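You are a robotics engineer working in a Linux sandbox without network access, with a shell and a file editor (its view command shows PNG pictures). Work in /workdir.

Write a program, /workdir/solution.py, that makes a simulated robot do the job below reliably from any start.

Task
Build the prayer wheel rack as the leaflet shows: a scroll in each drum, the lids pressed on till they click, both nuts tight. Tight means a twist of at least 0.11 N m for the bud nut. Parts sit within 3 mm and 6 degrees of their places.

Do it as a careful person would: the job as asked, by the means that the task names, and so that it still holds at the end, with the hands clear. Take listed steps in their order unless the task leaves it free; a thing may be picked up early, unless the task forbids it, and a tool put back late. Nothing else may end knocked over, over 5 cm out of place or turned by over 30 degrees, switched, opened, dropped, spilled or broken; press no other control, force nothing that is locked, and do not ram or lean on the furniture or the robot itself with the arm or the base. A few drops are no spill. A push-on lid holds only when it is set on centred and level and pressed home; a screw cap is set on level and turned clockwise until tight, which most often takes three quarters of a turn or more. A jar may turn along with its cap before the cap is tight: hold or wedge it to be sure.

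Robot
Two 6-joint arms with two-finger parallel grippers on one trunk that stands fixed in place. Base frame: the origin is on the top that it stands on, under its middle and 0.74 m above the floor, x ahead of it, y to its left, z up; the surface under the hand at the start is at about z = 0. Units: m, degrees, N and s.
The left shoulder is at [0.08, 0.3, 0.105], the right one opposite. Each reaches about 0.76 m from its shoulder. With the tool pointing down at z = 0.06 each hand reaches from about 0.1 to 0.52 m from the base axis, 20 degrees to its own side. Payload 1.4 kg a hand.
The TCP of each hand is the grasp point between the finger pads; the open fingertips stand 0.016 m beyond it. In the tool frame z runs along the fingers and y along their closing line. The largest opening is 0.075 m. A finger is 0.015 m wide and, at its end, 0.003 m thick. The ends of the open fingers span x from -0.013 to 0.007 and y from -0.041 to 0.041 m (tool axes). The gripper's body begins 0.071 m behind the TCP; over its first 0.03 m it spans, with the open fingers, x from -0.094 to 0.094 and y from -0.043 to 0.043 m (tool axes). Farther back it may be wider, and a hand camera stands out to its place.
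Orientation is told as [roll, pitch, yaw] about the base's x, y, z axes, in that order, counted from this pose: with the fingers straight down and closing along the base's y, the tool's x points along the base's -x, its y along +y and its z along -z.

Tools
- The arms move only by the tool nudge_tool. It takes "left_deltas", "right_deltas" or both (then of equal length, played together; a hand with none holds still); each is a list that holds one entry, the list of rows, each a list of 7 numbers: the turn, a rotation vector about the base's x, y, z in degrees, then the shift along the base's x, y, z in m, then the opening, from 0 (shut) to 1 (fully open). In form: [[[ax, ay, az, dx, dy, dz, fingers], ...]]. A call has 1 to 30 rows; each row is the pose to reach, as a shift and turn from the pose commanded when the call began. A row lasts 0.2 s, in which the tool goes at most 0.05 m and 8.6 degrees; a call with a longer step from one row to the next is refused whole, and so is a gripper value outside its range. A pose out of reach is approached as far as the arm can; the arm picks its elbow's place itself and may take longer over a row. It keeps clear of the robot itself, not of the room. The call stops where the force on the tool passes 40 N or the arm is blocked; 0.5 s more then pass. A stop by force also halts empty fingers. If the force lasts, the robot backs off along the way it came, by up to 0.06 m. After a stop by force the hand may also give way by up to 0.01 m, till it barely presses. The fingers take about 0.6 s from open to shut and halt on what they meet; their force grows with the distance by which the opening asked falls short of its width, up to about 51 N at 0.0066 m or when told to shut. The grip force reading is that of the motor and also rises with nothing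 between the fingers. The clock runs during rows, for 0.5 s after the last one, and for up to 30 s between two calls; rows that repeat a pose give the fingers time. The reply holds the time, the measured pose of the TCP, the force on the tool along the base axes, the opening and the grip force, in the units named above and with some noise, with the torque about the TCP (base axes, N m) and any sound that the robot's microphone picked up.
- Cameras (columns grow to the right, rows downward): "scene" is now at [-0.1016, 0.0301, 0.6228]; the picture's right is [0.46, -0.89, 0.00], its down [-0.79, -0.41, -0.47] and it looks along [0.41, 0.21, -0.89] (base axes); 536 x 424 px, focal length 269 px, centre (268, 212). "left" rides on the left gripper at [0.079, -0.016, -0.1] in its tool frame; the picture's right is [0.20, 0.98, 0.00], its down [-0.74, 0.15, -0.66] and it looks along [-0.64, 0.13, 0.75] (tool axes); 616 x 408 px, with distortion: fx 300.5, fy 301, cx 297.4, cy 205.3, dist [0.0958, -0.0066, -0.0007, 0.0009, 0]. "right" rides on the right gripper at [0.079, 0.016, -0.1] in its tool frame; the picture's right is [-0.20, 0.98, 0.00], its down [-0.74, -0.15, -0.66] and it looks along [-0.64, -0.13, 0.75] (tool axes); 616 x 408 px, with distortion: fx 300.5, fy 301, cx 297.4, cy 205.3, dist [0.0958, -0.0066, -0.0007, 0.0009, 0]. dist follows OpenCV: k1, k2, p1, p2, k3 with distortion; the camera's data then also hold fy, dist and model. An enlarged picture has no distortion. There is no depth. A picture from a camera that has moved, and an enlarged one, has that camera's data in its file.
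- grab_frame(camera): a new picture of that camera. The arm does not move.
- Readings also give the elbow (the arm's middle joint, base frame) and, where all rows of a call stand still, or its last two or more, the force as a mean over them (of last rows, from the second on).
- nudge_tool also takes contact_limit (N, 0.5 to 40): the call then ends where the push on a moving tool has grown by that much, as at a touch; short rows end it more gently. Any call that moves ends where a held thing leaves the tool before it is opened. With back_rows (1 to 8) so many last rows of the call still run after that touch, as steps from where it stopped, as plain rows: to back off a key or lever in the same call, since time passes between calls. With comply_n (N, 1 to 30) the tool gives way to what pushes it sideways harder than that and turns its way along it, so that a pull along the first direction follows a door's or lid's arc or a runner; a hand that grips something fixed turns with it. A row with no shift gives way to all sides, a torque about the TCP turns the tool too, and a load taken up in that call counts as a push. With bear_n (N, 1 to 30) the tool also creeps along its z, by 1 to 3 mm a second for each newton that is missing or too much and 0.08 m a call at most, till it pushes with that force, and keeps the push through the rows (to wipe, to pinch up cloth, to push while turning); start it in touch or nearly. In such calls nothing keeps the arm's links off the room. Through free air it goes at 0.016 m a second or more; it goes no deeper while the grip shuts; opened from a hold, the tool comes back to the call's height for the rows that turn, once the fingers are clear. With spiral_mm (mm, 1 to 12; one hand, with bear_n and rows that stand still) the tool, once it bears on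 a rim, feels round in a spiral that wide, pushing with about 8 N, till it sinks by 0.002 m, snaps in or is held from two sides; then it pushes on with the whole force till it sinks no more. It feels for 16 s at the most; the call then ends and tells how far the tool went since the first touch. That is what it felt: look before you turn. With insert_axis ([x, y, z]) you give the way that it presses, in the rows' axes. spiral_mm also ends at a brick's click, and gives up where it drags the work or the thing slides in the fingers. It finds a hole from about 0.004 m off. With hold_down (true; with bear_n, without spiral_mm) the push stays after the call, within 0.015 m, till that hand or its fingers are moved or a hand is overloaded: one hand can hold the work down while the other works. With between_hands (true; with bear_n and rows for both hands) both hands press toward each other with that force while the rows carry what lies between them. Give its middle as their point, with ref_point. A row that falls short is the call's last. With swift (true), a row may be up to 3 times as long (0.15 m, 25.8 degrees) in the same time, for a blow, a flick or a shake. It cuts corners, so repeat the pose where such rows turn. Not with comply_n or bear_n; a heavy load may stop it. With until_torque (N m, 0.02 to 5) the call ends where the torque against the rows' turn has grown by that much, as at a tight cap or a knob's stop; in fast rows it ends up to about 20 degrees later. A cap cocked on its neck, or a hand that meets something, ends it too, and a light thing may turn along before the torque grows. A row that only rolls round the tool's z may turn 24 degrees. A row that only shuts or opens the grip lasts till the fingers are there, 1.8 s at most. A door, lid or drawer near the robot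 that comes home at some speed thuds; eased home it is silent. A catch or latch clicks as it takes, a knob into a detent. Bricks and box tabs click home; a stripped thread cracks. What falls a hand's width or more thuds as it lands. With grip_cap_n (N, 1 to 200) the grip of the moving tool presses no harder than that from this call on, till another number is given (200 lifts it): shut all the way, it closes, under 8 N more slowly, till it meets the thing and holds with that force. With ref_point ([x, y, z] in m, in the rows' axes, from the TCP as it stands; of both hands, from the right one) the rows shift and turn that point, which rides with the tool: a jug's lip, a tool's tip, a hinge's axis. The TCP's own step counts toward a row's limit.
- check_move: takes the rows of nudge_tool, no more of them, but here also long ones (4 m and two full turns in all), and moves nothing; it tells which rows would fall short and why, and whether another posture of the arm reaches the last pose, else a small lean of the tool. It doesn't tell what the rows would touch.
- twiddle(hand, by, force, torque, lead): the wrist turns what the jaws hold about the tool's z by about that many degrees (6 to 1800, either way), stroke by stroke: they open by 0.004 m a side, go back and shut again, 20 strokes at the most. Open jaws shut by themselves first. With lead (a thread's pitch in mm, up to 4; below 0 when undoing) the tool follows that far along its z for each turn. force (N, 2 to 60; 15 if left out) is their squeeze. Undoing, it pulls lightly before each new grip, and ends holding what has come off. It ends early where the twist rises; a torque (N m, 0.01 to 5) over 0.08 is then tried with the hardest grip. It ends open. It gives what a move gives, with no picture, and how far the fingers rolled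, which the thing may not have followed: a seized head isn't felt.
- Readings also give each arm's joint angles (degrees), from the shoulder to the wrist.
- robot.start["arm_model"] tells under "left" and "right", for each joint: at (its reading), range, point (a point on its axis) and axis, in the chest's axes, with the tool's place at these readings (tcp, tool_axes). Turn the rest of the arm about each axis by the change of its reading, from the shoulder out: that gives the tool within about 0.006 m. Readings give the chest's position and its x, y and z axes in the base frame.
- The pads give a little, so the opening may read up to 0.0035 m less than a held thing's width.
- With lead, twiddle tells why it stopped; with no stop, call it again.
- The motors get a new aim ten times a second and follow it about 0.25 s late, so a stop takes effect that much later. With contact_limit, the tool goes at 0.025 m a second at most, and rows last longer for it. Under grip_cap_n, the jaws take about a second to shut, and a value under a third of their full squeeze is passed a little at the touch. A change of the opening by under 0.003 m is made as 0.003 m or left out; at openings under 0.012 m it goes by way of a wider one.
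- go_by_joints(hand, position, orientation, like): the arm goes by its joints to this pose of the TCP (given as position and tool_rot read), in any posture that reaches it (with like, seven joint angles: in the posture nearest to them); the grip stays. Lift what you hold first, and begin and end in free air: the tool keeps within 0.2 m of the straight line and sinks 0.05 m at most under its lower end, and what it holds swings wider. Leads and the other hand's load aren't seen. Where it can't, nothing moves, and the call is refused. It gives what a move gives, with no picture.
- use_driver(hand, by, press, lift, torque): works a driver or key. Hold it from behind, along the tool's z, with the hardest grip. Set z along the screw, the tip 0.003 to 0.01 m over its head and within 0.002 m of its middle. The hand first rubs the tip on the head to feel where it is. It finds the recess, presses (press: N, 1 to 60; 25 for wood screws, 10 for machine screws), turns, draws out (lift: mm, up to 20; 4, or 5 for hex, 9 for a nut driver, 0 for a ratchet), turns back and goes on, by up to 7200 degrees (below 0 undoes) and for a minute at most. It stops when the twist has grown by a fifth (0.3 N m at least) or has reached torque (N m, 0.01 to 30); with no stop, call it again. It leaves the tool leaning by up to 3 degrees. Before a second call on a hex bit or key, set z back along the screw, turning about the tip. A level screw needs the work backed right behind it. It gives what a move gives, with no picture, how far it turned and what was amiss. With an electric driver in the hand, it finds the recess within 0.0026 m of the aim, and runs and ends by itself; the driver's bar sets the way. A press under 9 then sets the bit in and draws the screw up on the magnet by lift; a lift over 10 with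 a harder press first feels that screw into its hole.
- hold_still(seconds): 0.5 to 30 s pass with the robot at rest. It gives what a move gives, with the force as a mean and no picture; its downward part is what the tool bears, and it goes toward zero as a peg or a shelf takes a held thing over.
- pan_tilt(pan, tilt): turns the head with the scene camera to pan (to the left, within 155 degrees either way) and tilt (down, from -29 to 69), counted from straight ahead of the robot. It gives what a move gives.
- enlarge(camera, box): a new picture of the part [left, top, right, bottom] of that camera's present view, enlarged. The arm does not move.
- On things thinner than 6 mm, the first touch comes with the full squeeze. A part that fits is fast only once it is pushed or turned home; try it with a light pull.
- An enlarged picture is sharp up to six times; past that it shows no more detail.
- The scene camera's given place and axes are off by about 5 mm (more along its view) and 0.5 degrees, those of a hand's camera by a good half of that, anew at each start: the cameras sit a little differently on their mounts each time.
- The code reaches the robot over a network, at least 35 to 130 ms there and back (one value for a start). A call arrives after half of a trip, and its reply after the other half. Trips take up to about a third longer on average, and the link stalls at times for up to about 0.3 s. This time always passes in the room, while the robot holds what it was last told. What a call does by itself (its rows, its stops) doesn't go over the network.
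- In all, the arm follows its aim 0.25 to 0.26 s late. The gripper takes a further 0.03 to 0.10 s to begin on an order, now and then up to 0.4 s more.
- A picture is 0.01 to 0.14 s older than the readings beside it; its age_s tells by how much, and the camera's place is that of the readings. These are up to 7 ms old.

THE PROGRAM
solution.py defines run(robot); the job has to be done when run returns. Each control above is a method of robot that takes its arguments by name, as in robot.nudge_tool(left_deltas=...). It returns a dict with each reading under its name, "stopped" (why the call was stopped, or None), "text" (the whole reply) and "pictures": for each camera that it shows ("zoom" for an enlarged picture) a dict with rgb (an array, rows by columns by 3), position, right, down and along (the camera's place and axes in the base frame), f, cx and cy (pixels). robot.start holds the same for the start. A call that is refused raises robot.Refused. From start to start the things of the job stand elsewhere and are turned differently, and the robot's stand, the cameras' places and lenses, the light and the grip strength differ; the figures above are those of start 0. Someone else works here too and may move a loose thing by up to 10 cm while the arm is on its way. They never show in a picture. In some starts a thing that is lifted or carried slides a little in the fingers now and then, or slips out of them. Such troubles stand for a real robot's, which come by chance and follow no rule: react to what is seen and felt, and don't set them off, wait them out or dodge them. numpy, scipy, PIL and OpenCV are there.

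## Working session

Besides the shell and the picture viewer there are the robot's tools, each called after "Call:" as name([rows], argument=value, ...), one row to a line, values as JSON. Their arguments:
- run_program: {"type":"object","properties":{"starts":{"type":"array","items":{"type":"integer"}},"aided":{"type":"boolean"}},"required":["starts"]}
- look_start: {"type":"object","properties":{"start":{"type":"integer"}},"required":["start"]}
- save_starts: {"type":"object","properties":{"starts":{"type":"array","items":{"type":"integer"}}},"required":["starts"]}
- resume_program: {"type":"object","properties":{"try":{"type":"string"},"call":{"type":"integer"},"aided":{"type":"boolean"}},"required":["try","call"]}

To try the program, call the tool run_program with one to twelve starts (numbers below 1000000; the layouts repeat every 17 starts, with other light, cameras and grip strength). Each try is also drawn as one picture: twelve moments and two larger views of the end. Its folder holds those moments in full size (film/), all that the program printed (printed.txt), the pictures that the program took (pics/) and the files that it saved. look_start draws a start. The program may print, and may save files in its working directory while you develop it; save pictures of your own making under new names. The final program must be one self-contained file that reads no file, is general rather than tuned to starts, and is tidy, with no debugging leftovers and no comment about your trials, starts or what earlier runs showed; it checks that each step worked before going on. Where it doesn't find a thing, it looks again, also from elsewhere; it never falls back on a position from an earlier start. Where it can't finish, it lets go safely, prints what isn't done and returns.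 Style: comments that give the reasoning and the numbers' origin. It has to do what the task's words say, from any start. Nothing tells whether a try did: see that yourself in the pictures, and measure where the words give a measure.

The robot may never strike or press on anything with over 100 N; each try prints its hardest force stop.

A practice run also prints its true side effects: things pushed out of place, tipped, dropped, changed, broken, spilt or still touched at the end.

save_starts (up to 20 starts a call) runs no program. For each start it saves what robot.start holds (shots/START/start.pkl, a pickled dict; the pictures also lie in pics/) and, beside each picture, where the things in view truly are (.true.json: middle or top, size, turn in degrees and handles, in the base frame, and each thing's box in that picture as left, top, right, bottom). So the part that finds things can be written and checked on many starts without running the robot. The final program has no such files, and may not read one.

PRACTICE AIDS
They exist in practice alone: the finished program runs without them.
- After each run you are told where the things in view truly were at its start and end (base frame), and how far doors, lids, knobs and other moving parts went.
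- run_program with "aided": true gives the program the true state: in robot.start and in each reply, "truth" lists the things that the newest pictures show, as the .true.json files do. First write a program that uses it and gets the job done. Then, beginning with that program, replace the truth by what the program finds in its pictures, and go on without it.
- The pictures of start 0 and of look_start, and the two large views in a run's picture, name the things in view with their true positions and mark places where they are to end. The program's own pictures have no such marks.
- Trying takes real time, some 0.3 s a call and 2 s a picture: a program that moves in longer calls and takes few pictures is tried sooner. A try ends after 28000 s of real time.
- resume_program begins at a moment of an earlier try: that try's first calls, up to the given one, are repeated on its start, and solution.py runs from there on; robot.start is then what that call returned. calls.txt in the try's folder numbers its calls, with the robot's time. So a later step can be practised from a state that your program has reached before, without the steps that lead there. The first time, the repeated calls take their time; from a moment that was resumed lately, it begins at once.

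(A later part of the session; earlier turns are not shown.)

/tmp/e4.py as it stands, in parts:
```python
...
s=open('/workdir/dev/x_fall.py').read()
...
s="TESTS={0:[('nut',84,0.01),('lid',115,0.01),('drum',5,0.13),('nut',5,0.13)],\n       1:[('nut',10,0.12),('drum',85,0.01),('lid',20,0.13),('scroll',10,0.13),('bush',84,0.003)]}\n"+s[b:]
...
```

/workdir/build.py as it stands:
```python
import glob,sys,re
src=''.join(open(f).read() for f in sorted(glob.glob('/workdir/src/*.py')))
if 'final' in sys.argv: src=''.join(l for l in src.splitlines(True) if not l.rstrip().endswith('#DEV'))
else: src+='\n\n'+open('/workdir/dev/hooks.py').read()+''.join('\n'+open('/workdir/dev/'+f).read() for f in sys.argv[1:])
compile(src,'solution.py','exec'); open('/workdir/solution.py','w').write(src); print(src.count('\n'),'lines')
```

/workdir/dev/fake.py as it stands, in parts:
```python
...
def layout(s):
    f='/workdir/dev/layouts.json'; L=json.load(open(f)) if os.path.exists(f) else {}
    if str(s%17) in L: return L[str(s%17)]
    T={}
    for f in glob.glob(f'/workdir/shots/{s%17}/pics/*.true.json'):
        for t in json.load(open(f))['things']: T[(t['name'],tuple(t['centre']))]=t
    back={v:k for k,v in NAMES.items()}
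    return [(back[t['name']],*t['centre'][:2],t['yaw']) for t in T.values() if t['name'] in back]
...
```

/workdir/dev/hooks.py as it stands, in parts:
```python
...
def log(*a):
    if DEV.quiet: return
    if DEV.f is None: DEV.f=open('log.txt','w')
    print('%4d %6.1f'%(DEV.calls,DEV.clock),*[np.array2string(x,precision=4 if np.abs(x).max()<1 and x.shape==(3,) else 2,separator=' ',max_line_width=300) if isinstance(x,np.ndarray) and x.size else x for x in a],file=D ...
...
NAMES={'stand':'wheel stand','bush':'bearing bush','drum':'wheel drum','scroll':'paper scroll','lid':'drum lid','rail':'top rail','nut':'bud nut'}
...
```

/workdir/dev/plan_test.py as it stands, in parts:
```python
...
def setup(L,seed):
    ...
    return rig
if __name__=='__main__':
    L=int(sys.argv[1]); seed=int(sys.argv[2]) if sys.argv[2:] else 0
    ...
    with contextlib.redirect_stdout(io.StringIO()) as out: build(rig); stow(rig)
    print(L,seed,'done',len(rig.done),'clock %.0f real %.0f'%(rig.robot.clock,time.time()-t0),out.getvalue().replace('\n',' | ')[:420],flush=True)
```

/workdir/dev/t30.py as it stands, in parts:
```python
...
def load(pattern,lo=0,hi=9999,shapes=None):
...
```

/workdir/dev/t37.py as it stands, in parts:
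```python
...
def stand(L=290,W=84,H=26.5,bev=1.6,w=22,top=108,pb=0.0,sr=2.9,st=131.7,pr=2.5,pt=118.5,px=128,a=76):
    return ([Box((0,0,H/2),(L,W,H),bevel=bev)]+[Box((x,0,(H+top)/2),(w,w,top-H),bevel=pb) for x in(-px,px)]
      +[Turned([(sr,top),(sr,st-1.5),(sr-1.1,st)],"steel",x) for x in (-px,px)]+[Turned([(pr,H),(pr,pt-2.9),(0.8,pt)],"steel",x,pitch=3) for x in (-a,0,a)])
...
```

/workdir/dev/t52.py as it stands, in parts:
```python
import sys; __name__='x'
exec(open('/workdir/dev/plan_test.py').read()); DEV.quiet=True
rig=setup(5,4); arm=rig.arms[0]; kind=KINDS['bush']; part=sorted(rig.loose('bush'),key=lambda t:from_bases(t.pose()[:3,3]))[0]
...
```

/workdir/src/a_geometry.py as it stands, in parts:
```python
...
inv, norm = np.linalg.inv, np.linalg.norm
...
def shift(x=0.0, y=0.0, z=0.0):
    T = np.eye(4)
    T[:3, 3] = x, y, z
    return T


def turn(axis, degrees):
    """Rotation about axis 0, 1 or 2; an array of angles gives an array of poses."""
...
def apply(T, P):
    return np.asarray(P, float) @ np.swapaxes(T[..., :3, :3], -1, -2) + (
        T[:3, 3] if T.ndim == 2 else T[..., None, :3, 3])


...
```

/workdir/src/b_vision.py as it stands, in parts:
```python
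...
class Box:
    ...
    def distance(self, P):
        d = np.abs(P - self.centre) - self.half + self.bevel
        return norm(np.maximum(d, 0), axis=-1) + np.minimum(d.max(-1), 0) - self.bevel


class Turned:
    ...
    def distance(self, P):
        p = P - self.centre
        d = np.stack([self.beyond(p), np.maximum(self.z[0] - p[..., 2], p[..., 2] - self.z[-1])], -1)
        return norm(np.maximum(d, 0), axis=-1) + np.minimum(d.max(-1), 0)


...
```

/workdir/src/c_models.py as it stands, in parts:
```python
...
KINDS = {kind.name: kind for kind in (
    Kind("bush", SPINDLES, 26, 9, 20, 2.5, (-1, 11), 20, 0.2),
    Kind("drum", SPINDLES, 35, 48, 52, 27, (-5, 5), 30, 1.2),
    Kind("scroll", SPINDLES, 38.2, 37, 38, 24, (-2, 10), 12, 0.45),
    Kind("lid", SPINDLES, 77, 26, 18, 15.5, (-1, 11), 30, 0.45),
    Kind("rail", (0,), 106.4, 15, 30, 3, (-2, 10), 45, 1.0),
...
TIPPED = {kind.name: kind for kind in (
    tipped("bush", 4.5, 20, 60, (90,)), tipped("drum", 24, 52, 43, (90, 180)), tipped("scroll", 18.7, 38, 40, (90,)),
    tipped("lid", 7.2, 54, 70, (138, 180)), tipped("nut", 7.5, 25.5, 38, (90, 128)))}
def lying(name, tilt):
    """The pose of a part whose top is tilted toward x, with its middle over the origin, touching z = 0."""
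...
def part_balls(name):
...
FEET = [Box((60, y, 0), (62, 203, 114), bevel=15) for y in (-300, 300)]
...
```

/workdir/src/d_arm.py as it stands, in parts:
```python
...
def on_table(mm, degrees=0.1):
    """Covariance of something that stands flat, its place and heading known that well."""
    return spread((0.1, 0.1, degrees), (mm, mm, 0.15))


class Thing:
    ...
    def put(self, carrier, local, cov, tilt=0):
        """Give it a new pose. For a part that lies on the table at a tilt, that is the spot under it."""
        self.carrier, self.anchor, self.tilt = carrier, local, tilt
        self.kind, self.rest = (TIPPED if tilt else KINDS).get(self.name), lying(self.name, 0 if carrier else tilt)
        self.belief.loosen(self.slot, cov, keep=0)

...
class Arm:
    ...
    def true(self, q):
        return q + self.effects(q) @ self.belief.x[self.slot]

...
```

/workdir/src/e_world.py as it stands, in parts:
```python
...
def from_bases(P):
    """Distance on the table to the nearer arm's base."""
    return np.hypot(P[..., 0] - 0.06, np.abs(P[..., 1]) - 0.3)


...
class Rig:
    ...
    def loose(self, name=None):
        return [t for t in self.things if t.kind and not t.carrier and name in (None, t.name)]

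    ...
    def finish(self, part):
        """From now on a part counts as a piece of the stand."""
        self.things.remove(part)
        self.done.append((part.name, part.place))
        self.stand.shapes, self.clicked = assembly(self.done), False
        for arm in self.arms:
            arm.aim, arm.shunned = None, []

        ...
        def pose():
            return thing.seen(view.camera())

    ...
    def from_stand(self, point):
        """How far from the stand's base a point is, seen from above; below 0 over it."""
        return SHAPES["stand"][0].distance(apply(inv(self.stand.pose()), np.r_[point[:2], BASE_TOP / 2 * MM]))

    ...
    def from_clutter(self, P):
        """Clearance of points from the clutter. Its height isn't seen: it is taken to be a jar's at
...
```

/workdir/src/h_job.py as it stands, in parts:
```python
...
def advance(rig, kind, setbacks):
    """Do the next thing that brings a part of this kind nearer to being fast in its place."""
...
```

```bash
cd /workdir; export OMP_NUM_THREADS=1; cat > dev/turn_test.py <<'E'
"""python dev/turn_test.py first last: righting of fallen parts, belief = truth"""
import sys
exec(open('/workdir/dev/plan_test.py').read().split("if __name__=='__main__':")[0])
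def inspect(rig,part): part.doubtful=False
os.makedirs('/workdir/fake/turn'+sys.argv[1],exist_ok=True); os.chdir('/workdir/fake/turn'+sys.argv[1])
for n in (map(int,sys.argv[3:]) if sys.argv[3:] else range(int(sys.argv[1]),int(sys.argv[2]))):
    rng=np.random.default_rng(n); L=n%17; rig=setup(L,1); t0=time.time()
    name=['drum','scroll','lid','nut'][n%4]
    for k in KINDS:
        if k==name: break
        for t,p in zip(rig.loose(k),KINDS[k].places): t.place=p; rig.finish(t)
    part=rig.loose(name)[rng.integers(2)]; a=part.pose()[:2,3]; b=rig.stand.pose()[:2,3]
    tilt=int(rng.choice(TIPPED[name].rests[:1] if name!='nut' else TIPPED[name].rests))
    def free(p,yaw):
        T=shift(*p)@turn(2,yaw)@lying(name,tilt); P=apply(T,part_balls(name)[:,:3])
        return min([s.distance(apply(inv(t.pose()),P)).min() for t in rig.things if t is not part for s in t.shapes]+[f.distance(P).min() for f in FEET]+[norm(P[:,:2],axis=1).min()-0.06,rig.from_clutter(P*[1,1,0]).min()+0.01])>0.001
    while True:
        p=a+(b-a)*rng.uniform(0,0.5); yaw=rng.uniform(0,360)
        if free(p,yaw): break
    way=turn(2,yaw+90)[:2,0]*0.002
    for _ in range(int(rng.uniform(0,0.14 if name in('drum','scroll') else 0.05)/0.002)):
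        if free(p+way,yaw): p=p+way
    part.put(None,shift(*p)@turn(2,yaw),on_table(1),tilt); seq=[tilt]; log('CASE',n)
    try:
        for k in range(5):
            if not part.tilt: break
            advance(rig,KINDS[name],0); part.doubtful=False; seq.append(int(part.tilt))
    except Setback as e: seq.append(str(e))
    print(n,L,name,np.round(p,2),'yaw %.0f'%yaw,'stand %.3f base %.2f'%(rig.from_stand(p),from_bases(p)),seq,'real %.0f'%(time.time()-t0),flush=True)
E
(timeout 550 python dev/turn_test.py 0 36 > /tmp/tt0.txt 2>&1 &  timeout 550 python dev/turn_test.py 36 72 > /tmp/tt1.txt 2>&1; wait); cat /tmp/tt0.txt /tmp/tt1.txt
```

```text
0 0 drum [0.15 0.53] yaw 15 stand 0.123 base 0.25 [90, 0] real 6
1 1 scroll [0.24 0.4 ] yaw 52 stand 0.185 base 0.20 [90, 0] real 7
2 2 lid [ 0.08 -0.51] yaw 293 stand 0.217 base 0.21 [138, 0] real 7
3 3 nut [ 0.19 -0.61] yaw 288 stand 0.240 base 0.34 [90, 0] real 8
4 4 drum [ 0.03 -0.18] yaw 219 stand 0.210 base 0.12 [90, 'no arm can get at the drum that has fallen over'] real 2
5 5 scroll [ 0.25 -0.08] yaw 186 stand 0.192 base 0.29 [90, 0] real 6
6 6 lid [0.37 0.33] yaw 133 stand 0.040 base 0.31 [138, 138, 0] real 13
7 7 nut [ 0.37 -0.12] yaw 279 stand 0.057 base 0.35 [128, 0] real 9
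8 8 drum [ 0.21 -0.14] yaw 158 stand 0.104 base 0.22 [90, 0] real 6
9 9 scroll [ 0.42 -0.24] yaw 217 stand 0.361 base 0.37 [90, 0] real 6
10 10 lid [ 0.37 -0.12] yaw 298 stand 0.049 base 0.36 [138, 0] real 6
11 11 nut [0.26 0.19] yaw 53 stand 0.077 base 0.23 [90, 0] real 9
12 12 drum [0.25 0.5 ] yaw 126 stand 0.053 base 0.27 [90, 0] real 6
13 13 scroll [ 0.17 -0.57] yaw 292 stand 0.127 base 0.29 [90, 0] real 6
14 14 lid [0.23 0.58] yaw 253 stand 0.163 base 0.32 [138, 0] real 6
15 15 nut [ 0.57 -0.32] yaw 206 stand 0.071 base 0.51 [128, 0] real 6
16 16 drum [ 0.41 -0.05] yaw 34 stand 0.058 base 0.43 [90, 0] real 6
17 0 scroll [ 0.41 -0.18] yaw 201 stand 0.356 base 0.37 [90, 0] real 6
18 1 lid [ 0.34 -0.13] yaw 349 stand 0.058 base 0.33 [138, 0] real 6
19 2 nut [ 0.17 -0.43] yaw 112 stand 0.096 base 0.17 [90, 0] real 7
20 3 drum [ 0.38 -0.15] yaw 44 stand 0.041 base 0.35 [90, 0] real 6
21 4 scroll [ 0.17 -0.01] yaw 256 stand 0.123 base 0.31 [90, 0] real 7
22 5 lid [0.13 0.14] yaw 32 stand 0.130 base 0.17 [138, 0] real 6
23 6 nut [0.24 0.56] yaw 46 stand 0.114 base 0.31 [128, 90, 0] real 14
24 7 drum [0.25 0.23] yaw 207 stand 0.012 base 0.20 [90, 'no arm can get at the drum that has fallen over'] real 2
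25 8 scroll [ 0.53 -0.43] yaw 78 stand 0.063 base 0.49 [90, 'no arm can get at the scroll that has fallen over'] real 2
26 9 lid [0.29 0.01] yaw 24 stand 0.081 base 0.36 [138, 0] real 7
27 10 nut [0.14 0.14] yaw 44 stand 0.156 base 0.18 [128, 0] real 9
28 11 drum [0.38 0.18] yaw 276 stand 0.078 base 0.34 [90, 0] real 6
29 12 scroll [ 0.23 -0.05] yaw 187 stand 0.234 base 0.30 [90, 0] real 6
30 13 lid [ 0.33 -0.14] yaw 33 stand 0.043 base 0.32 [138, 0] real 6
31 14 nut [0.1  0.11] yaw 242 stand 0.146 base 0.19 [128, 90, 0] real 15
32 15 drum [ 0.14 -0.13] yaw 136 stand 0.119 base 0.19 [90, 0] real 7
33 16 scroll [ 0.37 -0.32] yaw 327 stand 0.075 base 0.32 [90, 90, 0] real 8
34 0 lid [0.33 0.1 ] yaw 174 stand 0.072 base 0.33 [138, 0] real 6
35 1 nut [0.4 0.4] yaw 337 stand 0.198 base 0.35 [90, 0] real 10
36 2 drum [ 0.11 -0.19] yaw 118 stand 0.143 base 0.12 [90, 'no arm can get at the drum that has fallen over'] real 2
37 3 scroll [0.29 0.09] yaw 25 stand 0.178 base 0.31 [90, 0] real 6
38 4 lid [ 0.14 -0.08] yaw 259 stand 0.102 base 0.23 [138, 0] real 6
39 5 nut [0.22 0.08] yaw 49 stand 0.052 base 0.27 [128, 90, 0] real 14
40 6 drum [0.2  0.51] yaw 339 stand 0.084 base 0.26 [90, 0] real 6
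41 7 scroll [ 0.13 -0.05] yaw 184 stand 0.114 base 0.26 [90, 0] real 6
42 8 lid [0.32 0.06] yaw 309 stand 0.165 base 0.36 [138, 0] real 6
43 9 nut [ 0.26 -0.14] yaw 7 stand 0.221 base 0.26 [128, 90, 0] real 15
44 10 drum [ 0.16 -0.25] yaw 146 stand 0.217 base 0.11 [90, 90, 0] real 13
45 11 scroll [ 0.13 -0.11] yaw 20 stand 0.123 base 0.20 [90, 0] real 6
46 12 lid [0.41 0.01] yaw 98 stand 0.172 base 0.46 [138, 0] real 6
47 13 nut [ 0.37 -0.14] yaw 167 stand 0.074 base 0.35 [128, 0] real 7
48 14 drum [0.4  0.35] yaw 185 stand 0.072 base 0.35 [90, 0] real 6
49 15 scroll [0.09 0.02] yaw 141 stand 0.216 base 0.28 [90, 0] real 7
50 16 lid [ 0.51 -0.42] yaw 145 stand 0.046 base 0.46 [138, 0] real 6
51 0 nut [0.32 0.62] yaw 92 stand 0.160 base 0.42 [128, 90, 0] real 11
52 1 drum [0.15 0.37] yaw 198 stand 0.176 base 0.11 [90, 90, 90, 0] real 16
53 2 scroll [ 0.41 -0.44] yaw 295 stand 0.099 base 0.37 [90, 'no arm can get at the scroll that has fallen over'] real 2
54 3 lid [0.19 0.03] yaw 29 stand 0.133 base 0.30 [138, 0] real 7
55 4 nut [ 0.52 -0.39] yaw 79 stand 0.096 base 0.47 [128, 90, 0] real 14
56 5 drum [0.4  0.56] yaw 353 stand 0.165 base 0.42 [90, 0] real 7
57 6 scroll [0.36 0.52] yaw 303 stand 0.085 base 0.37 [90, 0] real 5
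58 7 lid [ 0.36 -0.11] yaw 304 stand 0.047 base 0.36 [138, 0] real 7
59 8 nut [ 0.42 -0.33] yaw 42 stand 0.041 base 0.36 [128, 90, 0] real 13
60 9 drum [0.4  0.47] yaw 20 stand 0.234 base 0.38 [90, 0] real 7
61 10 scroll [0.5  0.18] yaw 242 stand 0.125 base 0.46 [90, 0] real 7
62 11 lid [0.38 0.05] yaw 281 stand 0.047 base 0.40 [138, 0] real 6
63 12 nut [0.3  0.55] yaw 72 stand 0.094 base 0.35 [128, 90, 0] real 12
64 13 drum [0.28 0.04] yaw 24 stand 0.194 base 0.34 [90, 0] real 6
65 14 scroll [0.19 0.79] yaw 339 stand 0.385 base 0.51 [90, 0] real 6
66 15 lid [ 0.38 -0.07] yaw 26 stand 0.046 base 0.40 [138, 0] real 6
67 16 nut [ 0.77 -0.47] yaw 185 stand 0.242 base 0.73 [90, 'no arm can get at the nut that has fallen over'] real 2
68 0 drum [0.25 0.48] yaw 220 stand 0.023 base 0.26 [90, 'no arm can get at the drum that has fallen over'] real 2
69 1 scroll [0.38 0.43] yaw 311 stand 0.225 base 0.35 [90, 90, 0] real 10
70 2 lid [ 0.09 -0.46] yaw 116 stand 0.185 base 0.16 [138, 138, 0] real 13
71 3 nut [ 0.22 -0.55] yaw 274 stand 0.179 base 0.30 [90, 0] real 7
```

```bash
cd /workdir; export OMP_NUM_THREADS=1; seq 0 16 | timeout 570 xargs -P2 -I{} python dev/plan_test.py {} 2 2>&1 | cut -c1-300
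```

```text
0 2 done 15 clock 358 real 29 
1 2 done 15 clock 381 real 40 
2 2 done 15 clock 353 real 35 
3 2 done 15 clock 344 real 31 
4 2 done 15 clock 368 real 32 
5 2 done 15 clock 357 real 31 
6 2 done 15 clock 355 real 30 
7 2 done 15 clock 401 real 39 
8 2 done 15 clock 343 real 30 
9 2 done 15 clock 383 real 34 
10 2 done 15 clock 386 real 36 
11 2 done 15 clock 387 real 33 
12 2 done 15 clock 353 real 28 
13 2 done 15 clock 351 real 30 
14 2 done 15 clock 367 real 33 
15 2 done 15 clock 347 real 33 
16 2 done 14 clock 303 real 27 nut: no arm can take the nut to its place | nut: no arm can take the nut to its place | nut: no arm can take the nut to its place | nut: no arm can take the nut to its place | nut: no arm can take the nut to its place | nut: no arm can take the nut to its place | nut: 
```

```bash
cd /workdir; export OMP_NUM_THREADS=1; cat > dev/t73.py <<'E'
exec(open('/workdir/dev/plan_test.py').read().split("if __name__=='__main__':")[0])
for L in range(17):
    far=sorted([(round(float(from_bases(np.array([x,y]))),3),k) for k,x,y,yaw in layout(L)],reverse=True)[:4]
    print(L,len(layout(L)),far)
for t in layout(16): print(t)
for f in glob.glob('/workdir/shots/16/pics/*.true.json'):
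    for t in json.load(open(f))['things']:
        if t['name'] not in NAMES.values(): print(t)
E
python dev/t73.py; ls shots shots/16/pics runs | tr '\n' ' '
```

```text
0 15 [(0.471, 'nut'), (0.379, 'lid'), (0.367, 'bush'), (0.363, 'bush')]
1 16 [(0.459, 'lid'), (0.419, 'scroll'), (0.382, 'bush'), (0.375, 'nut')]
2 16 [(0.409, 'scroll'), (0.381, 'scroll'), (0.359, 'bush'), (0.355, 'drum')]
3 16 [(0.479, 'bush'), (0.424, 'drum'), (0.413, 'lid'), (0.412, 'lid')]
4 16 [(0.696, 'drum'), (0.64, 'nut'), (0.603, 'lid'), (0.549, 'lid')]
5 15 [(0.473, 'nut'), (0.437, 'scroll'), (0.392, 'lid'), (0.362, 'drum')]
6 16 [(0.552, 'scroll'), (0.41, 'nut'), (0.375, 'scroll'), (0.367, 'bush')]
7 14 [(0.433, 'scroll'), (0.371, 'bush'), (0.366, 'scroll'), (0.354, 'drum')]
8 16 [(0.712, 'drum'), (0.67, 'lid'), (0.592, 'lid'), (0.541, 'scroll')]
9 16 [(0.394, 'drum'), (0.353, 'lid'), (0.338, 'lid'), (0.319, 'scroll')]
10 16 [(0.41, 'scroll'), (0.359, 'stand'), (0.358, 'bush'), (0.345, 'lid')]
11 16 [(0.403, 'lid'), (0.401, 'bush'), (0.392, 'nut'), (0.387, 'lid')]
12 16 [(0.49, 'lid'), (0.479, 'bush'), (0.469, 'lid'), (0.406, 'nut')]
13 16 [(0.604, 'lid'), (0.486, 'scroll'), (0.462, 'nut'), (0.443, 'nut')]
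14 15 [(0.483, 'scroll'), (0.449, 'scroll'), (0.439, 'drum'), (0.396, 'lid')]
15 16 [(0.619, 'scroll'), (0.611, 'drum'), (0.507, 'nut'), (0.484, 'lid')]
16 16 [(0.752, 'nut'), (0.701, 'drum'), (0.608, 'lid'), (0.57, 'bush')]
['stand', 0.456, -0.239, -47.0]
['bush', 0.358, -0.074, 33.0]
['drum', 0.185, -0.052, 60.0]
['scroll', 0.057, -0.125, -88.0]
['bush', 0.273, -0.042, -82.0]
['drum', 0.428, -0.05, -76.0]
['scroll', 0.333, -0.37, -31.0]
['bush', 0.63, -0.291, -160.0]
['drum', 0.708, -0.567, -121.0]
['scroll', 0.462, -0.521, -133.0]
['rail', 0.381, -0.28, -45.0]
['lid', 0.248, 0.018, 48.0]
['lid', 0.539, -0.471, 101.0]
['lid', 0.653, -0.432, -85.0]
['nut', 0.265, -0.358, -35.0]
['nut', 0.792, -0.472, -168.0]
runs: 002_start1 003_start1 004_start1 005_start1 006_start1 007_start1 007_start11 008_start1 009_start1 010_start1 011_start1 011_start18 011_start35 012_start1 013_start1 013_start20 014_start1 015_start1 015_start3 016_start1 016_start3 017_start1 018_start1 019_start1 020_start1 021_start1 022_start102 022_start104 022_start105 022_start106 022_start107 022_start108 022_start109 022_start111 022_start112 022_start113 022_start114 022_start115 023_start1 024_start1 024_start3 025_start121 025_start123 025_start124 025_start127 025_start128 025_start131 026_start121 026_start128 027_start137 027_start140  shots: 0 1 10 11 12 13 14 15 16 2 3 4 5 6 7 8 9  shots/16/pics: 000_left.json 000_left.png 000_left.true.json 000_right.json 000_right.png 000_right.true.json 000_scene.json 000_scene.png 000_scene.true.json 
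```

View /workdir/shots/16/pics/000_scene.png

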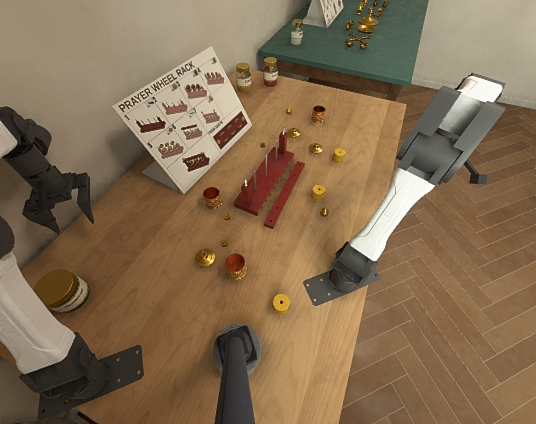

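```bash
cd /workdir; cat shots/16/pics/000_scene.true.json | head -c 1500
```

```text
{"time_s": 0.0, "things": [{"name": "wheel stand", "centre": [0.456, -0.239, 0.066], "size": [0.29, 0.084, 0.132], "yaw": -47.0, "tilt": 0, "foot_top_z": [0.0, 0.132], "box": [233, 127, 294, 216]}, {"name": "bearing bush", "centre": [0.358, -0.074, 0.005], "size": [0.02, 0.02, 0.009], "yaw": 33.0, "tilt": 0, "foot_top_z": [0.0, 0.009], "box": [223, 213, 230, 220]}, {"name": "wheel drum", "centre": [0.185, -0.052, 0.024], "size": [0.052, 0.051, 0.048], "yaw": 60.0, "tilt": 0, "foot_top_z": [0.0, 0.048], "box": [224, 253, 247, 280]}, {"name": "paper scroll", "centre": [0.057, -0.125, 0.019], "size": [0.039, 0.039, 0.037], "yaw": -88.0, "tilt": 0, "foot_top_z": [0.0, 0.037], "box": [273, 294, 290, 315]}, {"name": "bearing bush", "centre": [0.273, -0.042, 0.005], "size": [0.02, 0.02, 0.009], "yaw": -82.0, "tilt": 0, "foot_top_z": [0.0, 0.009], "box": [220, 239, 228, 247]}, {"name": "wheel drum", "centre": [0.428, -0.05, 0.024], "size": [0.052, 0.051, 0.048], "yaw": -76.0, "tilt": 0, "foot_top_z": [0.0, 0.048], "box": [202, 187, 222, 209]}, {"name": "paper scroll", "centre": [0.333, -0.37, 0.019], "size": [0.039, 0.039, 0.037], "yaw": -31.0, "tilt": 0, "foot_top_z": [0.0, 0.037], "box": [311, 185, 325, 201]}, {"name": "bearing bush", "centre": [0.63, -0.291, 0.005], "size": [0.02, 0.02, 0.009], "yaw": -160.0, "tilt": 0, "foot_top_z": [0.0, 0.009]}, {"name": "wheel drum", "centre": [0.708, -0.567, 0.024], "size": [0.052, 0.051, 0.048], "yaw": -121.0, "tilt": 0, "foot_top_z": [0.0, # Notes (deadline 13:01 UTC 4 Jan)
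```

```bash
cd /workdir; cp -r src bak/src_028; python build.py
```

```text
2402 lines
```

Call:
run_program(starts=[157,158,161,165,153,168], aided=true)

```text
start 157: the program ran to its end; ended at 1460 s after 1593 calls; force stops 0; side effects: none; picture: runs/028_start157/film.png
truly, at the start (base frame, m): wheel stand middle [0.362, -0.205, 0.066], turned -47.0 degrees; bearing bush middle [0.387, -0.111, 0.005], turned -160.0 degrees; wheel drum middle [0.16, -0.015, 0.024], turned -84.0 degrees; paper scroll middle [0.074, 0.072, 0.019], turned 55.0 degrees; wheel drum middle [0.013, -0.175, 0.024], turned -52.0 degrees; paper scroll middle [0.301, -0.39, 0.019], turned -20.0 degrees; wheel drum middle [0.752, -0.379, 0.024], turned 121.0 degrees; paper scroll middle [0.48, -0.173, 0.019], turned -163.0 degrees; top rail middle [0.31, -0.276, 0.008], turned 136.0 degrees; drum lid middle [0.077, -0.058, 0.013], turned 176.0 degrees; drum lid middle [0.658, -0.226, 0.013], turned 98.0 degrees; drum lid middle [0.571, -0.5, 0.013], turned -127.0 degrees; bud nut middle [0.243, -0.036, 0.014], turned 117.0 degrees; bud nut middle [0.656, -0.537, 0.014], turned -126.0 degrees; lid middle [0.194, 0.421, 0.065], turned -45.0 degrees; beeswax tin middle [0.194, 0.421, 0.035], turned -45.0 degrees
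truly, at the end (base frame, m): wheel stand middle [0.362, -0.205, 0.066], turned -47.0 degrees; wheel drum middle [0.414, -0.261, 0.059], turned -180.0 degrees; wheel drum middle [0.311, -0.15, 0.059], turned -78.0 degrees; wheel drum middle [0.362, -0.205, 0.059], turned 56.0 degrees; top rail middle [0.361, -0.205, 0.114], turned -48.0 degrees; drum lid middle [0.311, -0.15, 0.09], turned 141.0 degrees; drum lid middle [0.414, -0.261, 0.09], turned 87.0 degrees; drum lid middle [0.362, -0.205, 0.09], turned -92.0 degrees; bud nut middle [0.275, -0.111, 0.135], turned 77.0 degrees; bud nut middle [0.449, -0.299, 0.135], turned -111.0 degrees
drum: the left arm stopped: stopped in row 7 (left hand): the held thing left the tool; the commanded pose is now the measured one
drum: the right hand doesn't come to rest at the drum
drum: the right hand doesn't come to rest at the drum
drum: the drum isn't seen in the fingers
drum: the drum isn't seen in the fingers
rail: the right arm stopped: stopped in row 6 (right hand): the held thing left the tool; the commanded pose is now the measured one
rail: the left hand doesn't come to rest at the rail
The rack is built.

start 158: the program ran to its end; ended at 1494 s after 1652 calls; force stops 0; side effects: none; picture: runs/028_start158/film.png
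truly, at the start (base frame, m): wheel stand middle [0.296, 0.26, 0.066], turned -87.0 degrees; bearing bush middle [0.088, 0.557, 0.005], turned -52.0 degrees; wheel drum middle [0.385, 0.46, 0.024], turned 3.0 degrees; paper scroll middle [0.208, 0.711, 0.019], turned -178.0 degrees; wheel drum middle [0.249, 0.497, 0.024], turned 40.0 degrees; paper scroll middle [0.205, -0.241, 0.019], turned 119.0 degrees; bearing bush middle [0.147, 0.295, 0.005], turned 165.0 degrees; wheel drum middle [0.258, -0.152, 0.024], turned -146.0 degrees; paper scroll middle [0.17, -0.13, 0.019], turned -152.0 degrees; top rail middle [0.197, 0.27, 0.008], turned -90.0 degrees; drum lid middle [0.27, 0.631, 0.013], turned -91.0 degrees; drum lid middle [0.13, 0.101, 0.013], turned -14.0 degrees; drum lid middle [0.315, 0.045, 0.013], turned -118.0 degrees; bud nut middle [0.453, 0.036, 0.014], turned -56.0 degrees; lid middle [0.545, -0.33, 0.104], turned -90.0 degrees; cinnabar jar middle [0.545, -0.33, 0.054], turned -90.0 degrees
truly, at the end (base frame, m): wheel stand middle [0.296, 0.26, 0.066], turned -87.0 degrees; wheel drum middle [0.296, 0.26, 0.059], turned 0.0 degrees; wheel drum middle [0.3, 0.184, 0.059], turned -137.0 degrees; top rail middle [0.295, 0.26, 0.114], turned -87.0 degrees; drum lid middle [0.296, 0.26, 0.09], turned -166.0 degrees; drum lid middle [0.3, 0.184, 0.09], turned 169.0 degrees; bud nut middle [0.303, 0.132, 0.135], turned -173.0 degrees; lid middle [0.545, -0.33, 0.104], turned -90.0 degrees; cinnabar jar middle [0.545, -0.33, 0.054], turned -90.0 degrees
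scroll: the left arm stopped: stopped in row 6 (left hand): the held thing left the tool; the commanded pose is now the measured one
lid: the left arm stopped: stopped in row 6 (left hand): the held thing left the tool; the commanded pose is now the measured one
nut: the right hand doesn't come to rest at the nut
nut: the nut sticks above the rail
The rack is built.

start 161: the program ran to its end; ended at 1208 s after 1360 calls; force stops 0; side effects: none; picture: runs/028_start161/film.png
truly, at the start (base frame, m): wheel stand middle [0.44, -0.235, 0.066], turned -49.0 degrees; bearing bush middle [0.43, -0.105, 0.005], turned 169.0 degrees; wheel drum middle [-0.072, -0.083, 0.024], turned -138.0 degrees; paper scroll middle [0.029, -0.142, 0.019], turned 66.0 degrees; bearing bush middle [0.404, -0.021, 0.005], turned -45.0 degrees; wheel drum middle [0.179, -0.06, 0.024], turned -73.0 degrees; paper scroll middle [0.583, -0.437, 0.019], turned 102.0 degrees; bearing bush middle [0.505, -0.418, 0.005], turned -164.0 degrees; wheel drum middle [0.668, -0.67, 0.024], turned 79.0 degrees; paper scroll middle [0.513, -0.482, 0.019], turned 47.0 degrees; top rail middle [0.275, -0.387, 0.008], turned 10.0 degrees; drum lid middle [0.257, 0.112, 0.013], turned 32.0 degrees; drum lid middle [0.684, -0.543, 0.013], turned -97.0 degrees; drum lid middle [0.652, -0.311, 0.013], turned -178.0 degrees; bud nut middle [0.271, -0.112, 0.014], turned 104.0 degrees; bud nut middle [0.419, -0.426, 0.014], turned 46.0 degrees
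truly, at the end (base frame, m): wheel stand middle [0.44, -0.235, 0.066], turned -49.0 degrees; bearing bush middle [0.39, -0.178, 0.031], turned -155.0 degrees; wheel drum middle [0.441, -0.235, 0.059], turned 125.0 degrees; bearing bush middle [0.44, -0.235, 0.031], turned -116.0 degrees; wheel drum middle [0.39, -0.178, 0.059], turned -146.0 degrees; paper scroll middle [0.491, -0.292, 0.057], turned 110.0 degrees; bearing bush middle [0.491, -0.292, 0.031], turned 130.0 degrees; wheel drum middle [0.491, -0.292, 0.059], turned 121.0 degrees; paper scroll middle [0.441, -0.235, 0.057], turned 58.0 degrees; top rail middle [0.44, -0.235, 0.114], turned -49.0 degrees; drum lid middle [0.39, -0.178, 0.09], turned -3.0 degrees; drum lid middle [0.491, -0.292, 0.09], turned -73.0 degrees; drum lid middle [0.441, -0.235, 0.09], turned -142.0 degrees; bud nut middle [0.525, -0.331, 0.135], turned 24.0 degrees; bud nut middle [0.356, -0.139, 0.135], turned 151.0 degrees; beeswax tin middle [0.265, 0.35, 0.035], turned -45.0 degrees
bush: the bush isn't where the move was planned
The rack is built.

start 165: the program ran to its end; ended at 1107 s after 1258 calls; force stops 0; side effects: none; picture: runs/028_start165/film.png
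truly, at the start (base frame, m): wheel stand middle [0.325, 0.311, 0.066], turned -74.0 degrees; wheel drum middle [0.13, 0.555, 0.024], turned 6.0 degrees; paper scroll middle [0.123, 0.468, 0.019], turned -66.0 degrees; wheel drum middle [0.27, 0.534, 0.024], turned 74.0 degrees; paper scroll middle [0.198, -0.131, 0.019], turned -99.0 degrees; bearing bush middle [0.141, 0.25, 0.005], turned -35.0 degrees; wheel drum middle [0.366, 0.06, 0.024], turned -76.0 degrees; paper scroll middle [0.288, -0.169, 0.019], turned -157.0 degrees; top rail middle [0.21, 0.279, 0.008], turned -89.0 degrees; drum lid middle [0.184, 0.752, 0.013], turned -90.0 degrees; drum lid middle [0.448, -0.001, 0.013], turned 168.0 degrees; drum lid middle [0.142, 0.05, 0.013], turned -156.0 degrees; bud nut middle [0.297, 0.63, 0.014], turned -2.0 degrees; bud nut middle [0.317, -0.018, 0.014], turned 130.0 degrees; lid middle [0.545, -0.33, 0.104], turned -90.0 degrees; cinnabar jar middle [0.545, -0.33, 0.054], turned -90.0 degrees
truly, at the end (base frame, m): wheel stand middle [0.325, 0.311, 0.066], turned -74.0 degrees; wheel drum middle [0.346, 0.238, 0.059], turned -127.0 degrees; wheel drum middle [0.325, 0.311, 0.059], turned 36.0 degrees; top rail middle [0.325, 0.312, 0.114], turned -74.0 degrees; drum lid middle [0.346, 0.238, 0.09], turned -176.0 degrees; drum lid middle [0.304, 0.384, 0.09], turned -133.0 degrees; bud nut middle [0.289, 0.434, 0.135], turned -24.0 degrees; bud nut middle [0.36, 0.188, 0.135], turned 144.0 degrees; lid middle [0.545, -0.33, 0.104], turned -90.0 degrees; cinnabar jar middle [0.545, -0.33, 0.054], turned -90.0 degrees
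The rack is built.

start 153: the program ran to its end; ended at 1059 s after 1229 calls; force stops 0; side effects: none; picture: runs/028_start153/film.png
truly, at the start (base frame, m): wheel stand middle [0.3, 0.317, 0.066], turned -86.0 degrees; bearing bush middle [0.42, 0.344, 0.005], turned -75.0 degrees; wheel drum middle [0.221, 0.556, 0.024], turned -74.0 degrees; bearing bush middle [0.226, 0.627, 0.005], turned 36.0 degrees; wheel drum middle [0.128, 0.564, 0.024], turned 137.0 degrees; paper scroll middle [0.396, -0.169, 0.019], turned -11.0 degrees; bearing bush middle [0.141, 0.05, 0.005], turned 70.0 degrees; wheel drum middle [0.039, 0.089, 0.024], turned 95.0 degrees; paper scroll middle [0.128, -0.022, 0.019], turned 138.0 degrees; top rail middle [0.193, 0.238, 0.008], turned -94.0 degrees; drum lid middle [0.347, 0.053, 0.013], turned 57.0 degrees; drum lid middle [0.342, -0.09, 0.013], turned 156.0 degrees; bud nut middle [0.338, 0.68, 0.014], turned -168.0 degrees; bud nut middle [0.239, -0.127, 0.014], turned 79.0 degrees; lid middle [0.545, -0.33, 0.104], turned -90.0 degrees; cinnabar jar middle [0.545, -0.33, 0.054], turned -90.0 degrees
truly, at the end (base frame, m): wheel stand middle [0.299, 0.317, 0.066], turned -86.0 degrees; wheel drum middle [0.299, 0.317, 0.059], turned -124.0 degrees; wheel drum middle [0.294, 0.393, 0.059], turned 111.0 degrees; wheel drum middle [0.304, 0.241, 0.059], turned 116.0 degrees; top rail middle [0.298, 0.317, 0.114], turned 94.0 degrees; drum lid middle [0.294, 0.393, 0.09], turned 24.0 degrees; drum lid middle [0.304, 0.241, 0.09], turned 79.0 degrees; drum lid middle [0.299, 0.317, 0.09], turned -145.0 degrees; bud nut middle [0.291, 0.445, 0.135], turned 158.0 degrees; bud nut middle [0.307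, 0.189, 0.135], turned 104.0 degrees
scroll: the scroll isn't where the move was planned
The rack is built.

start 168: the program ran to its end; ended at 1694 s after 2227 calls; force stops 2, the hardest at 40 N; side effects: none; picture: runs/028_start168/film.png
truly, at the start (base frame, m): wheel stand middle [0.386, -0.192, 0.066], turned -45.0 degrees; bearing bush middle [0.193, -0.055, 0.005], turned 122.0 degrees; wheel drum middle [0.121, 0.048, 0.024], turned -47.0 degrees; paper scroll middle [0.005, 0.161, 0.019], turned 179.0 degrees; bearing bush middle [0.323, 0.079, 0.005], turned 7.0 degrees; wheel drum middle [0.079, -0.059, 0.024], turned 157.0 degrees; paper scroll middle [0.355, -0.483, 0.019], turned -104.0 degrees; bearing bush middle [0.176, -0.128, 0.005], turned -146.0 degrees; wheel drum middle [0.659, -0.18, 0.024], turned -155.0 degrees; paper scroll middle [0.627, -0.549, 0.019], turned -25.0 degrees; top rail middle [0.28, -0.303, 0.008], turned -18.0 degrees; drum lid middle [0.242, -0.019, 0.013], turned -51.0 degrees; drum lid middle [0.403, -0.039, 0.013], turned 99.0 degrees; drum lid middle [0.536, -0.389, 0.013], turned 148.0 degrees; bud nut middle [0.313, 0.02, 0.014], turned -55.0 degrees; bud nut middle [0.567, -0.316, 0.014], turned -97.0 degrees
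truly, at the end (base frame, m): wheel stand middle [0.386, -0.192, 0.066], turned -45.0 degrees; wheel drum middle [0.333, -0.138, 0.059], turned -152.0 degrees; wheel drum middle [0.44, -0.245, 0.059], turned 27.0 degrees; wheel drum middle [0.387, -0.191, 0.059], turned -165.0 degrees; top rail middle [0.386, -0.191, 0.114], turned -45.0 degrees; drum lid middle [0.387, -0.191, 0.09], turned -95.0 degrees; drum lid middle [0.333, -0.138, 0.09], turned 90.0 degrees; drum lid middle [0.44, -0.245, 0.09], turned 174.0 degrees; bud nut middle [0.296, -0.101, 0.135], turned -98.0 degrees; beeswax tin middle [0.194, 0.421, 0.035], turned -45.0 degrees
scroll: the left arm stopped: stopped in row 5 (left hand): the force on the tool passed its limit at 40 N (the readings are from after the stop); the commanded pose is now the measured one
scroll: the left arm stopped: stopped in row 6 (left hand): the arm was blocked (forearm on something outside); the commanded pose is now the measured one
scroll: the left arm stopped: stopped in row 6 (left hand): the arm was blocked (forearm on something outside); the commanded pose is now the measured one
scroll: the right hand doesn't come to rest at the scroll
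scroll: the left arm stopped: stopped in row 6 (left hand): the arm was blocked (forearm on something outside); the commanded pose is now the measured one
scroll: the right hand doesn't come to rest at the stand
scroll: the left arm stopped: stopped in row 5 (left hand): the force on the tool passed its limit at 40 N (the readings are from after the stop); the commanded pose is now the measured one
scroll: the left arm stopped: stopped in row 6 (left hand): the arm was blocked (forearm on something outside); the commanded pose is now the measured one
scroll: the left arm stopped: stopped in row 6 (left hand): the arm was blocked (forearm on something outside); the commanded pose is now the measured one
scroll: the left arm stopped: stopped in row 6 (left hand): the arm was blocked (forearm on something outside); the commanded pose is now the measured one
scroll: the left arm stopped: stopped in row 6 (left hand): the arm was blocked (forearm on something outside); the commanded pose is now the measured one
The rack is built.
```

```bash
cd /workdir; cat sg; grep -nE 'SETBACK|PLAN|SEATED|explore|lost|found' runs/028_start168/log.txt | cut -c1-200 | head -70
```

```text
#!/bin/bash
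# sg RUN [from] [to] [extra include]
awk -v a=${2:-0} -v b=${3:-99999} '$1>=a && $1<=b' /workdir/runs/$1*/log.txt | grep -E "SETBACK|ERR|TIGHT|FINISHED|threaded|SEATED|TEXT|stroke|STROKE|explore|BAD|PLAN|put_on|CRASH${4:+|$4}" | sed 's/  */ /g; s/\[ /[/g; s/ stand \[.*//' | cut -c1-${W:-150}
9:  13   12.7 found stand [ 0.3814 -0.1965  0.05  ] tilt 0 heading 135
12:  14   12.7 found rail [ 0.2735 -0.3066  0.0075] tilt 0 heading 162
15:  15   12.7 found scroll [0.0016 0.1594 0.0185] tilt 0 heading 0
18:  16   12.7 found drum [0.1173 0.0464 0.024 ] tilt 0 heading -0
22:  17   12.7 found drum [ 0.0739 -0.0612  0.024 ] tilt 0 heading -0
25:  18   12.7 found lid [ 0.2375 -0.0217  0.013 ] tilt 0 heading 0
28:  19   12.7 found lid [ 0.3983 -0.0429  0.013 ] tilt 0 heading -0
32:  20   12.7 found drum [ 0.6524 -0.1851  0.024 ] tilt 0 heading -0
35:  21   12.7 found scroll [ 0.6175 -0.5528  0.0185] tilt 0 heading 0
40:  22   12.7 found lid [ 0.5288 -0.3935  0.013 ] tilt 0 heading 0
43:  23   12.7 found nut [0.3093 0.0169 0.0135] tilt 0 heading 0
46:  24   12.7 found bush [0.319  0.0761 0.0045] tilt 0 heading 0
49:  25   12.7 found bush [ 0.1879 -0.0578  0.0045] tilt 0 heading -0
52:  26   12.7 found bush [ 0.1707 -0.13    0.0045] tilt 0 heading -0
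56:  41   25.9 found scroll [ 0.353  -0.4883  0.0185] tilt 0 heading 0
93: 111   81.9 found scroll [ 0.618  -0.5563  0.0185] tilt 0 heading -0
94: 111   81.9 explore [0.13 0.05 0.  ] 0.6592247292293025 ['nut']
107: 116   89.6 found nut [ 0.5641 -0.3169  0.0135] tilt 0 heading -0
127: 116   89.6 PLAN bush [ 0.1756 -0.1306  0.    ] right grasp 5 facing 84 lean 0 cost 1.28 None
176: 159  128.8 SEATED bush 0 True [ 0.15 -0.08 25.98]
181: 161  131.7 PLAN bush [ 0.3239  0.0755 -0.    ] right grasp 6 facing 60 lean 0 cost 1.31 None
228: 201  161.2 SEATED bush -76 True [-76.15   0.18  26.02]
233: 203  164.4 PLAN bush [ 0.1927 -0.0586 -0.    ] right grasp 6 facing 60 lean 0 cost 1.56 None
280: 243  193.0 SEATED bush 76 True [75.77  0.01 25.9 ]
285: 245  196.0 PLAN drum [ 0.0788 -0.0619  0.0001] right grasp 6 facing 120 lean 0 cost 0.64 None
376: 317  244.1 SEATED drum -76 True [-76.21  -0.21  34.47]
381: 319  247.2 PLAN drum [ 0.1222  0.0457 -0.0001] right grasp 5 facing 84 lean 0 cost 0.89 None
424: 355  275.9 SEATED drum 76 True [75.49  0.24 34.64]
429: 357  278.9 PLAN drum [ 0.6575 -0.187  -0.    ] right grasp 9 facing 48 lean 0 cost 3.55 None
503: 412  321.1 SEATED drum 0 True [ 0.06 -0.09 34.92]
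508: 414  324.4 PLAN scroll [ 0.3529 -0.4881  0.    ] right grasp 5 facing -24 lean 0 cost 2.34 None
550: 450  351.5 SEATED scroll 76 True [75.58  0.01 38.44]
555: 452  353.6 PLAN scroll [ 0.006  0.159 -0.   ] right grasp 6 facing 60 lean 0 cost 2.69 None
558: 455  357.4 SETBACK the left arm stopped: stopped in row 5 (left hand): the force on the tool passed its limit at 40 N (the readings are from after the stop); the commanded pose is now the measure
573: 502  377.2 PLAN scroll [ 0.006   0.1589 -0.    ] right grasp 6 facing 36 lean 0 cost 4.09 None
576: 505  385.6 SETBACK the left arm stopped: stopped in row 6 (left hand): the arm was blocked (forearm on something outside); the commanded pose is now the measured one 
586: 549  400.6 PLAN scroll [ 0.0059  0.1589 -0.    ] right grasp 8 facing 120 lean 0 cost 4.24 None
589: 552  408.1 SETBACK the left arm stopped: stopped in row 6 (left hand): the arm was blocked (forearm on something outside); the commanded pose is now the measured one 
599: 597  422.4 PLAN scroll [ 0.6161 -0.5587 -0.    ] right grasp 8 facing 0 lean 0 cost 4.66 None
649: 648  457.4 SETBACK the right hand doesn't come to rest at the scroll 
660: 696  479.1 PLAN scroll [ 0.0059  0.1588 -0.    ] right grasp 4 facing -168 lean 0 cost 4.84 None
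663: 699  486.9 SETBACK the left arm stopped: stopped in row 6 (left hand): the arm was blocked (forearm on something outside); the commanded pose is now the measured one 
674: 744  501.6 PLAN scroll [ 0.6225 -0.5546  0.    ] right grasp 8 facing -42 lean 0 cost 4.88 None
737: 801  545.2 SETBACK the right hand doesn't come to rest at the stand 
745: 821  558.0 lost scroll [ 0.6244 -0.5566  0.0184]
760: 861  582.5 PLAN scroll [0.2332 0.1862 0.    ] right grasp 6 facing 0 lean 0 cost 2.57 None
819: 913  617.8 SEATED scroll -76 True [-75.86  -0.1   37.55]
824: 915  620.1 PLAN scroll [ 0.0057  0.159  -0.    ] right grasp 6 facing 60 lean 0 cost 2.71 None
827: 918  622.9 SETBACK the left arm stopped: stopped in row 5 (left hand): the force on the tool passed its limit at 40 N (the readings are from after the stop); the commanded pose is now the measure
842: 966  643.8 PLAN scroll [ 0.0057  0.1589 -0.    ] right grasp 6 facing 36 lean 0 cost 4.08 None
845: 969  650.7 SETBACK the left arm stopped: stopped in row 6 (left hand): the arm was blocked (forearm on something outside); the commanded pose is now the measured one 
855:1014  665.9 PLAN scroll [ 0.0057  0.1589 -0.    ] right grasp 8 facing 120 lean 0 cost 4.11 None
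858:1017  672.7 SETBACK the left arm stopped: stopped in row 6 (left hand): the arm was blocked (forearm on something outside); the commanded pose is now the measured one 
868:1061  686.9 PLAN scroll [ 0.0057  0.1589 -0.    ] right grasp 4 facing -168 lean 0 cost 4.86 None
871:1064  694.5 SETBACK the left arm stopped: stopped in row 6 (left hand): the arm was blocked (forearm on something outside); the commanded pose is now the measured one 
881:1108  709.9 PLAN scroll [ 0.0057  0.1589 -0.    ] right grasp 5 facing 60 lean 0 cost 5.81 None
884:1111  718.9 SETBACK the left arm stopped: stopped in row 6 (left hand): the arm was blocked (forearm on something outside); the commanded pose is now the measured one 
894:1154  733.0 PLAN scroll [ 0.0057  0.1589 -0.    ] left grasp 3 facing -84 lean 0 cost 6.05 [0.24 0.09]
926:1186  767.2 PLAN scroll [0.2395 0.0919 0.    ] right grasp 6 facing 120 lean 0 cost 2.35 None
997:1245  810.0 SEATED scroll 0 True [-0.18  0.   38.04]
1002:1247  812.3 PLAN lid [ 0.2424 -0.022   0.0001] right grasp 5 facing 60 lean 0 cost 0.51 None
1053:1295  846.3 SEATED lid 0 True [ 0.21 -0.16 76.83]
1058:1297  848.6 PLAN lid [ 0.5342 -0.3934 -0.    ] right grasp 6 facing -12 lean 0 cost 0.53 None
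1121:1357  886.8 SEATED lid -76 True [-76.    -0.14  76.73]
1126:1359  889.2 PLAN lid [ 0.4031 -0.0429 -0.0001] left grasp 7 facing -48 lean 0 cost 0.79 None
1198:1412  934.4 SEATED lid 76 True [76.09 -0.14 77.54]
1203:1414  937.1 PLAN rail [ 0.2784 -0.3067  0.    ] right grasp 15 facing 180 lean 0 cost 1.51 None
1247:1451  967.9 SEATED rail 0 True [ -0.01   0.67 105.85]
1252:1453  970.0 PLAN nut [0.3138 0.0167 0.0001] right grasp 6 facing 48 lean 0 cost 1.05 None
1414:1579 1045.6 SEATED nut -128 True [-128.09    0.24  126.97]
```

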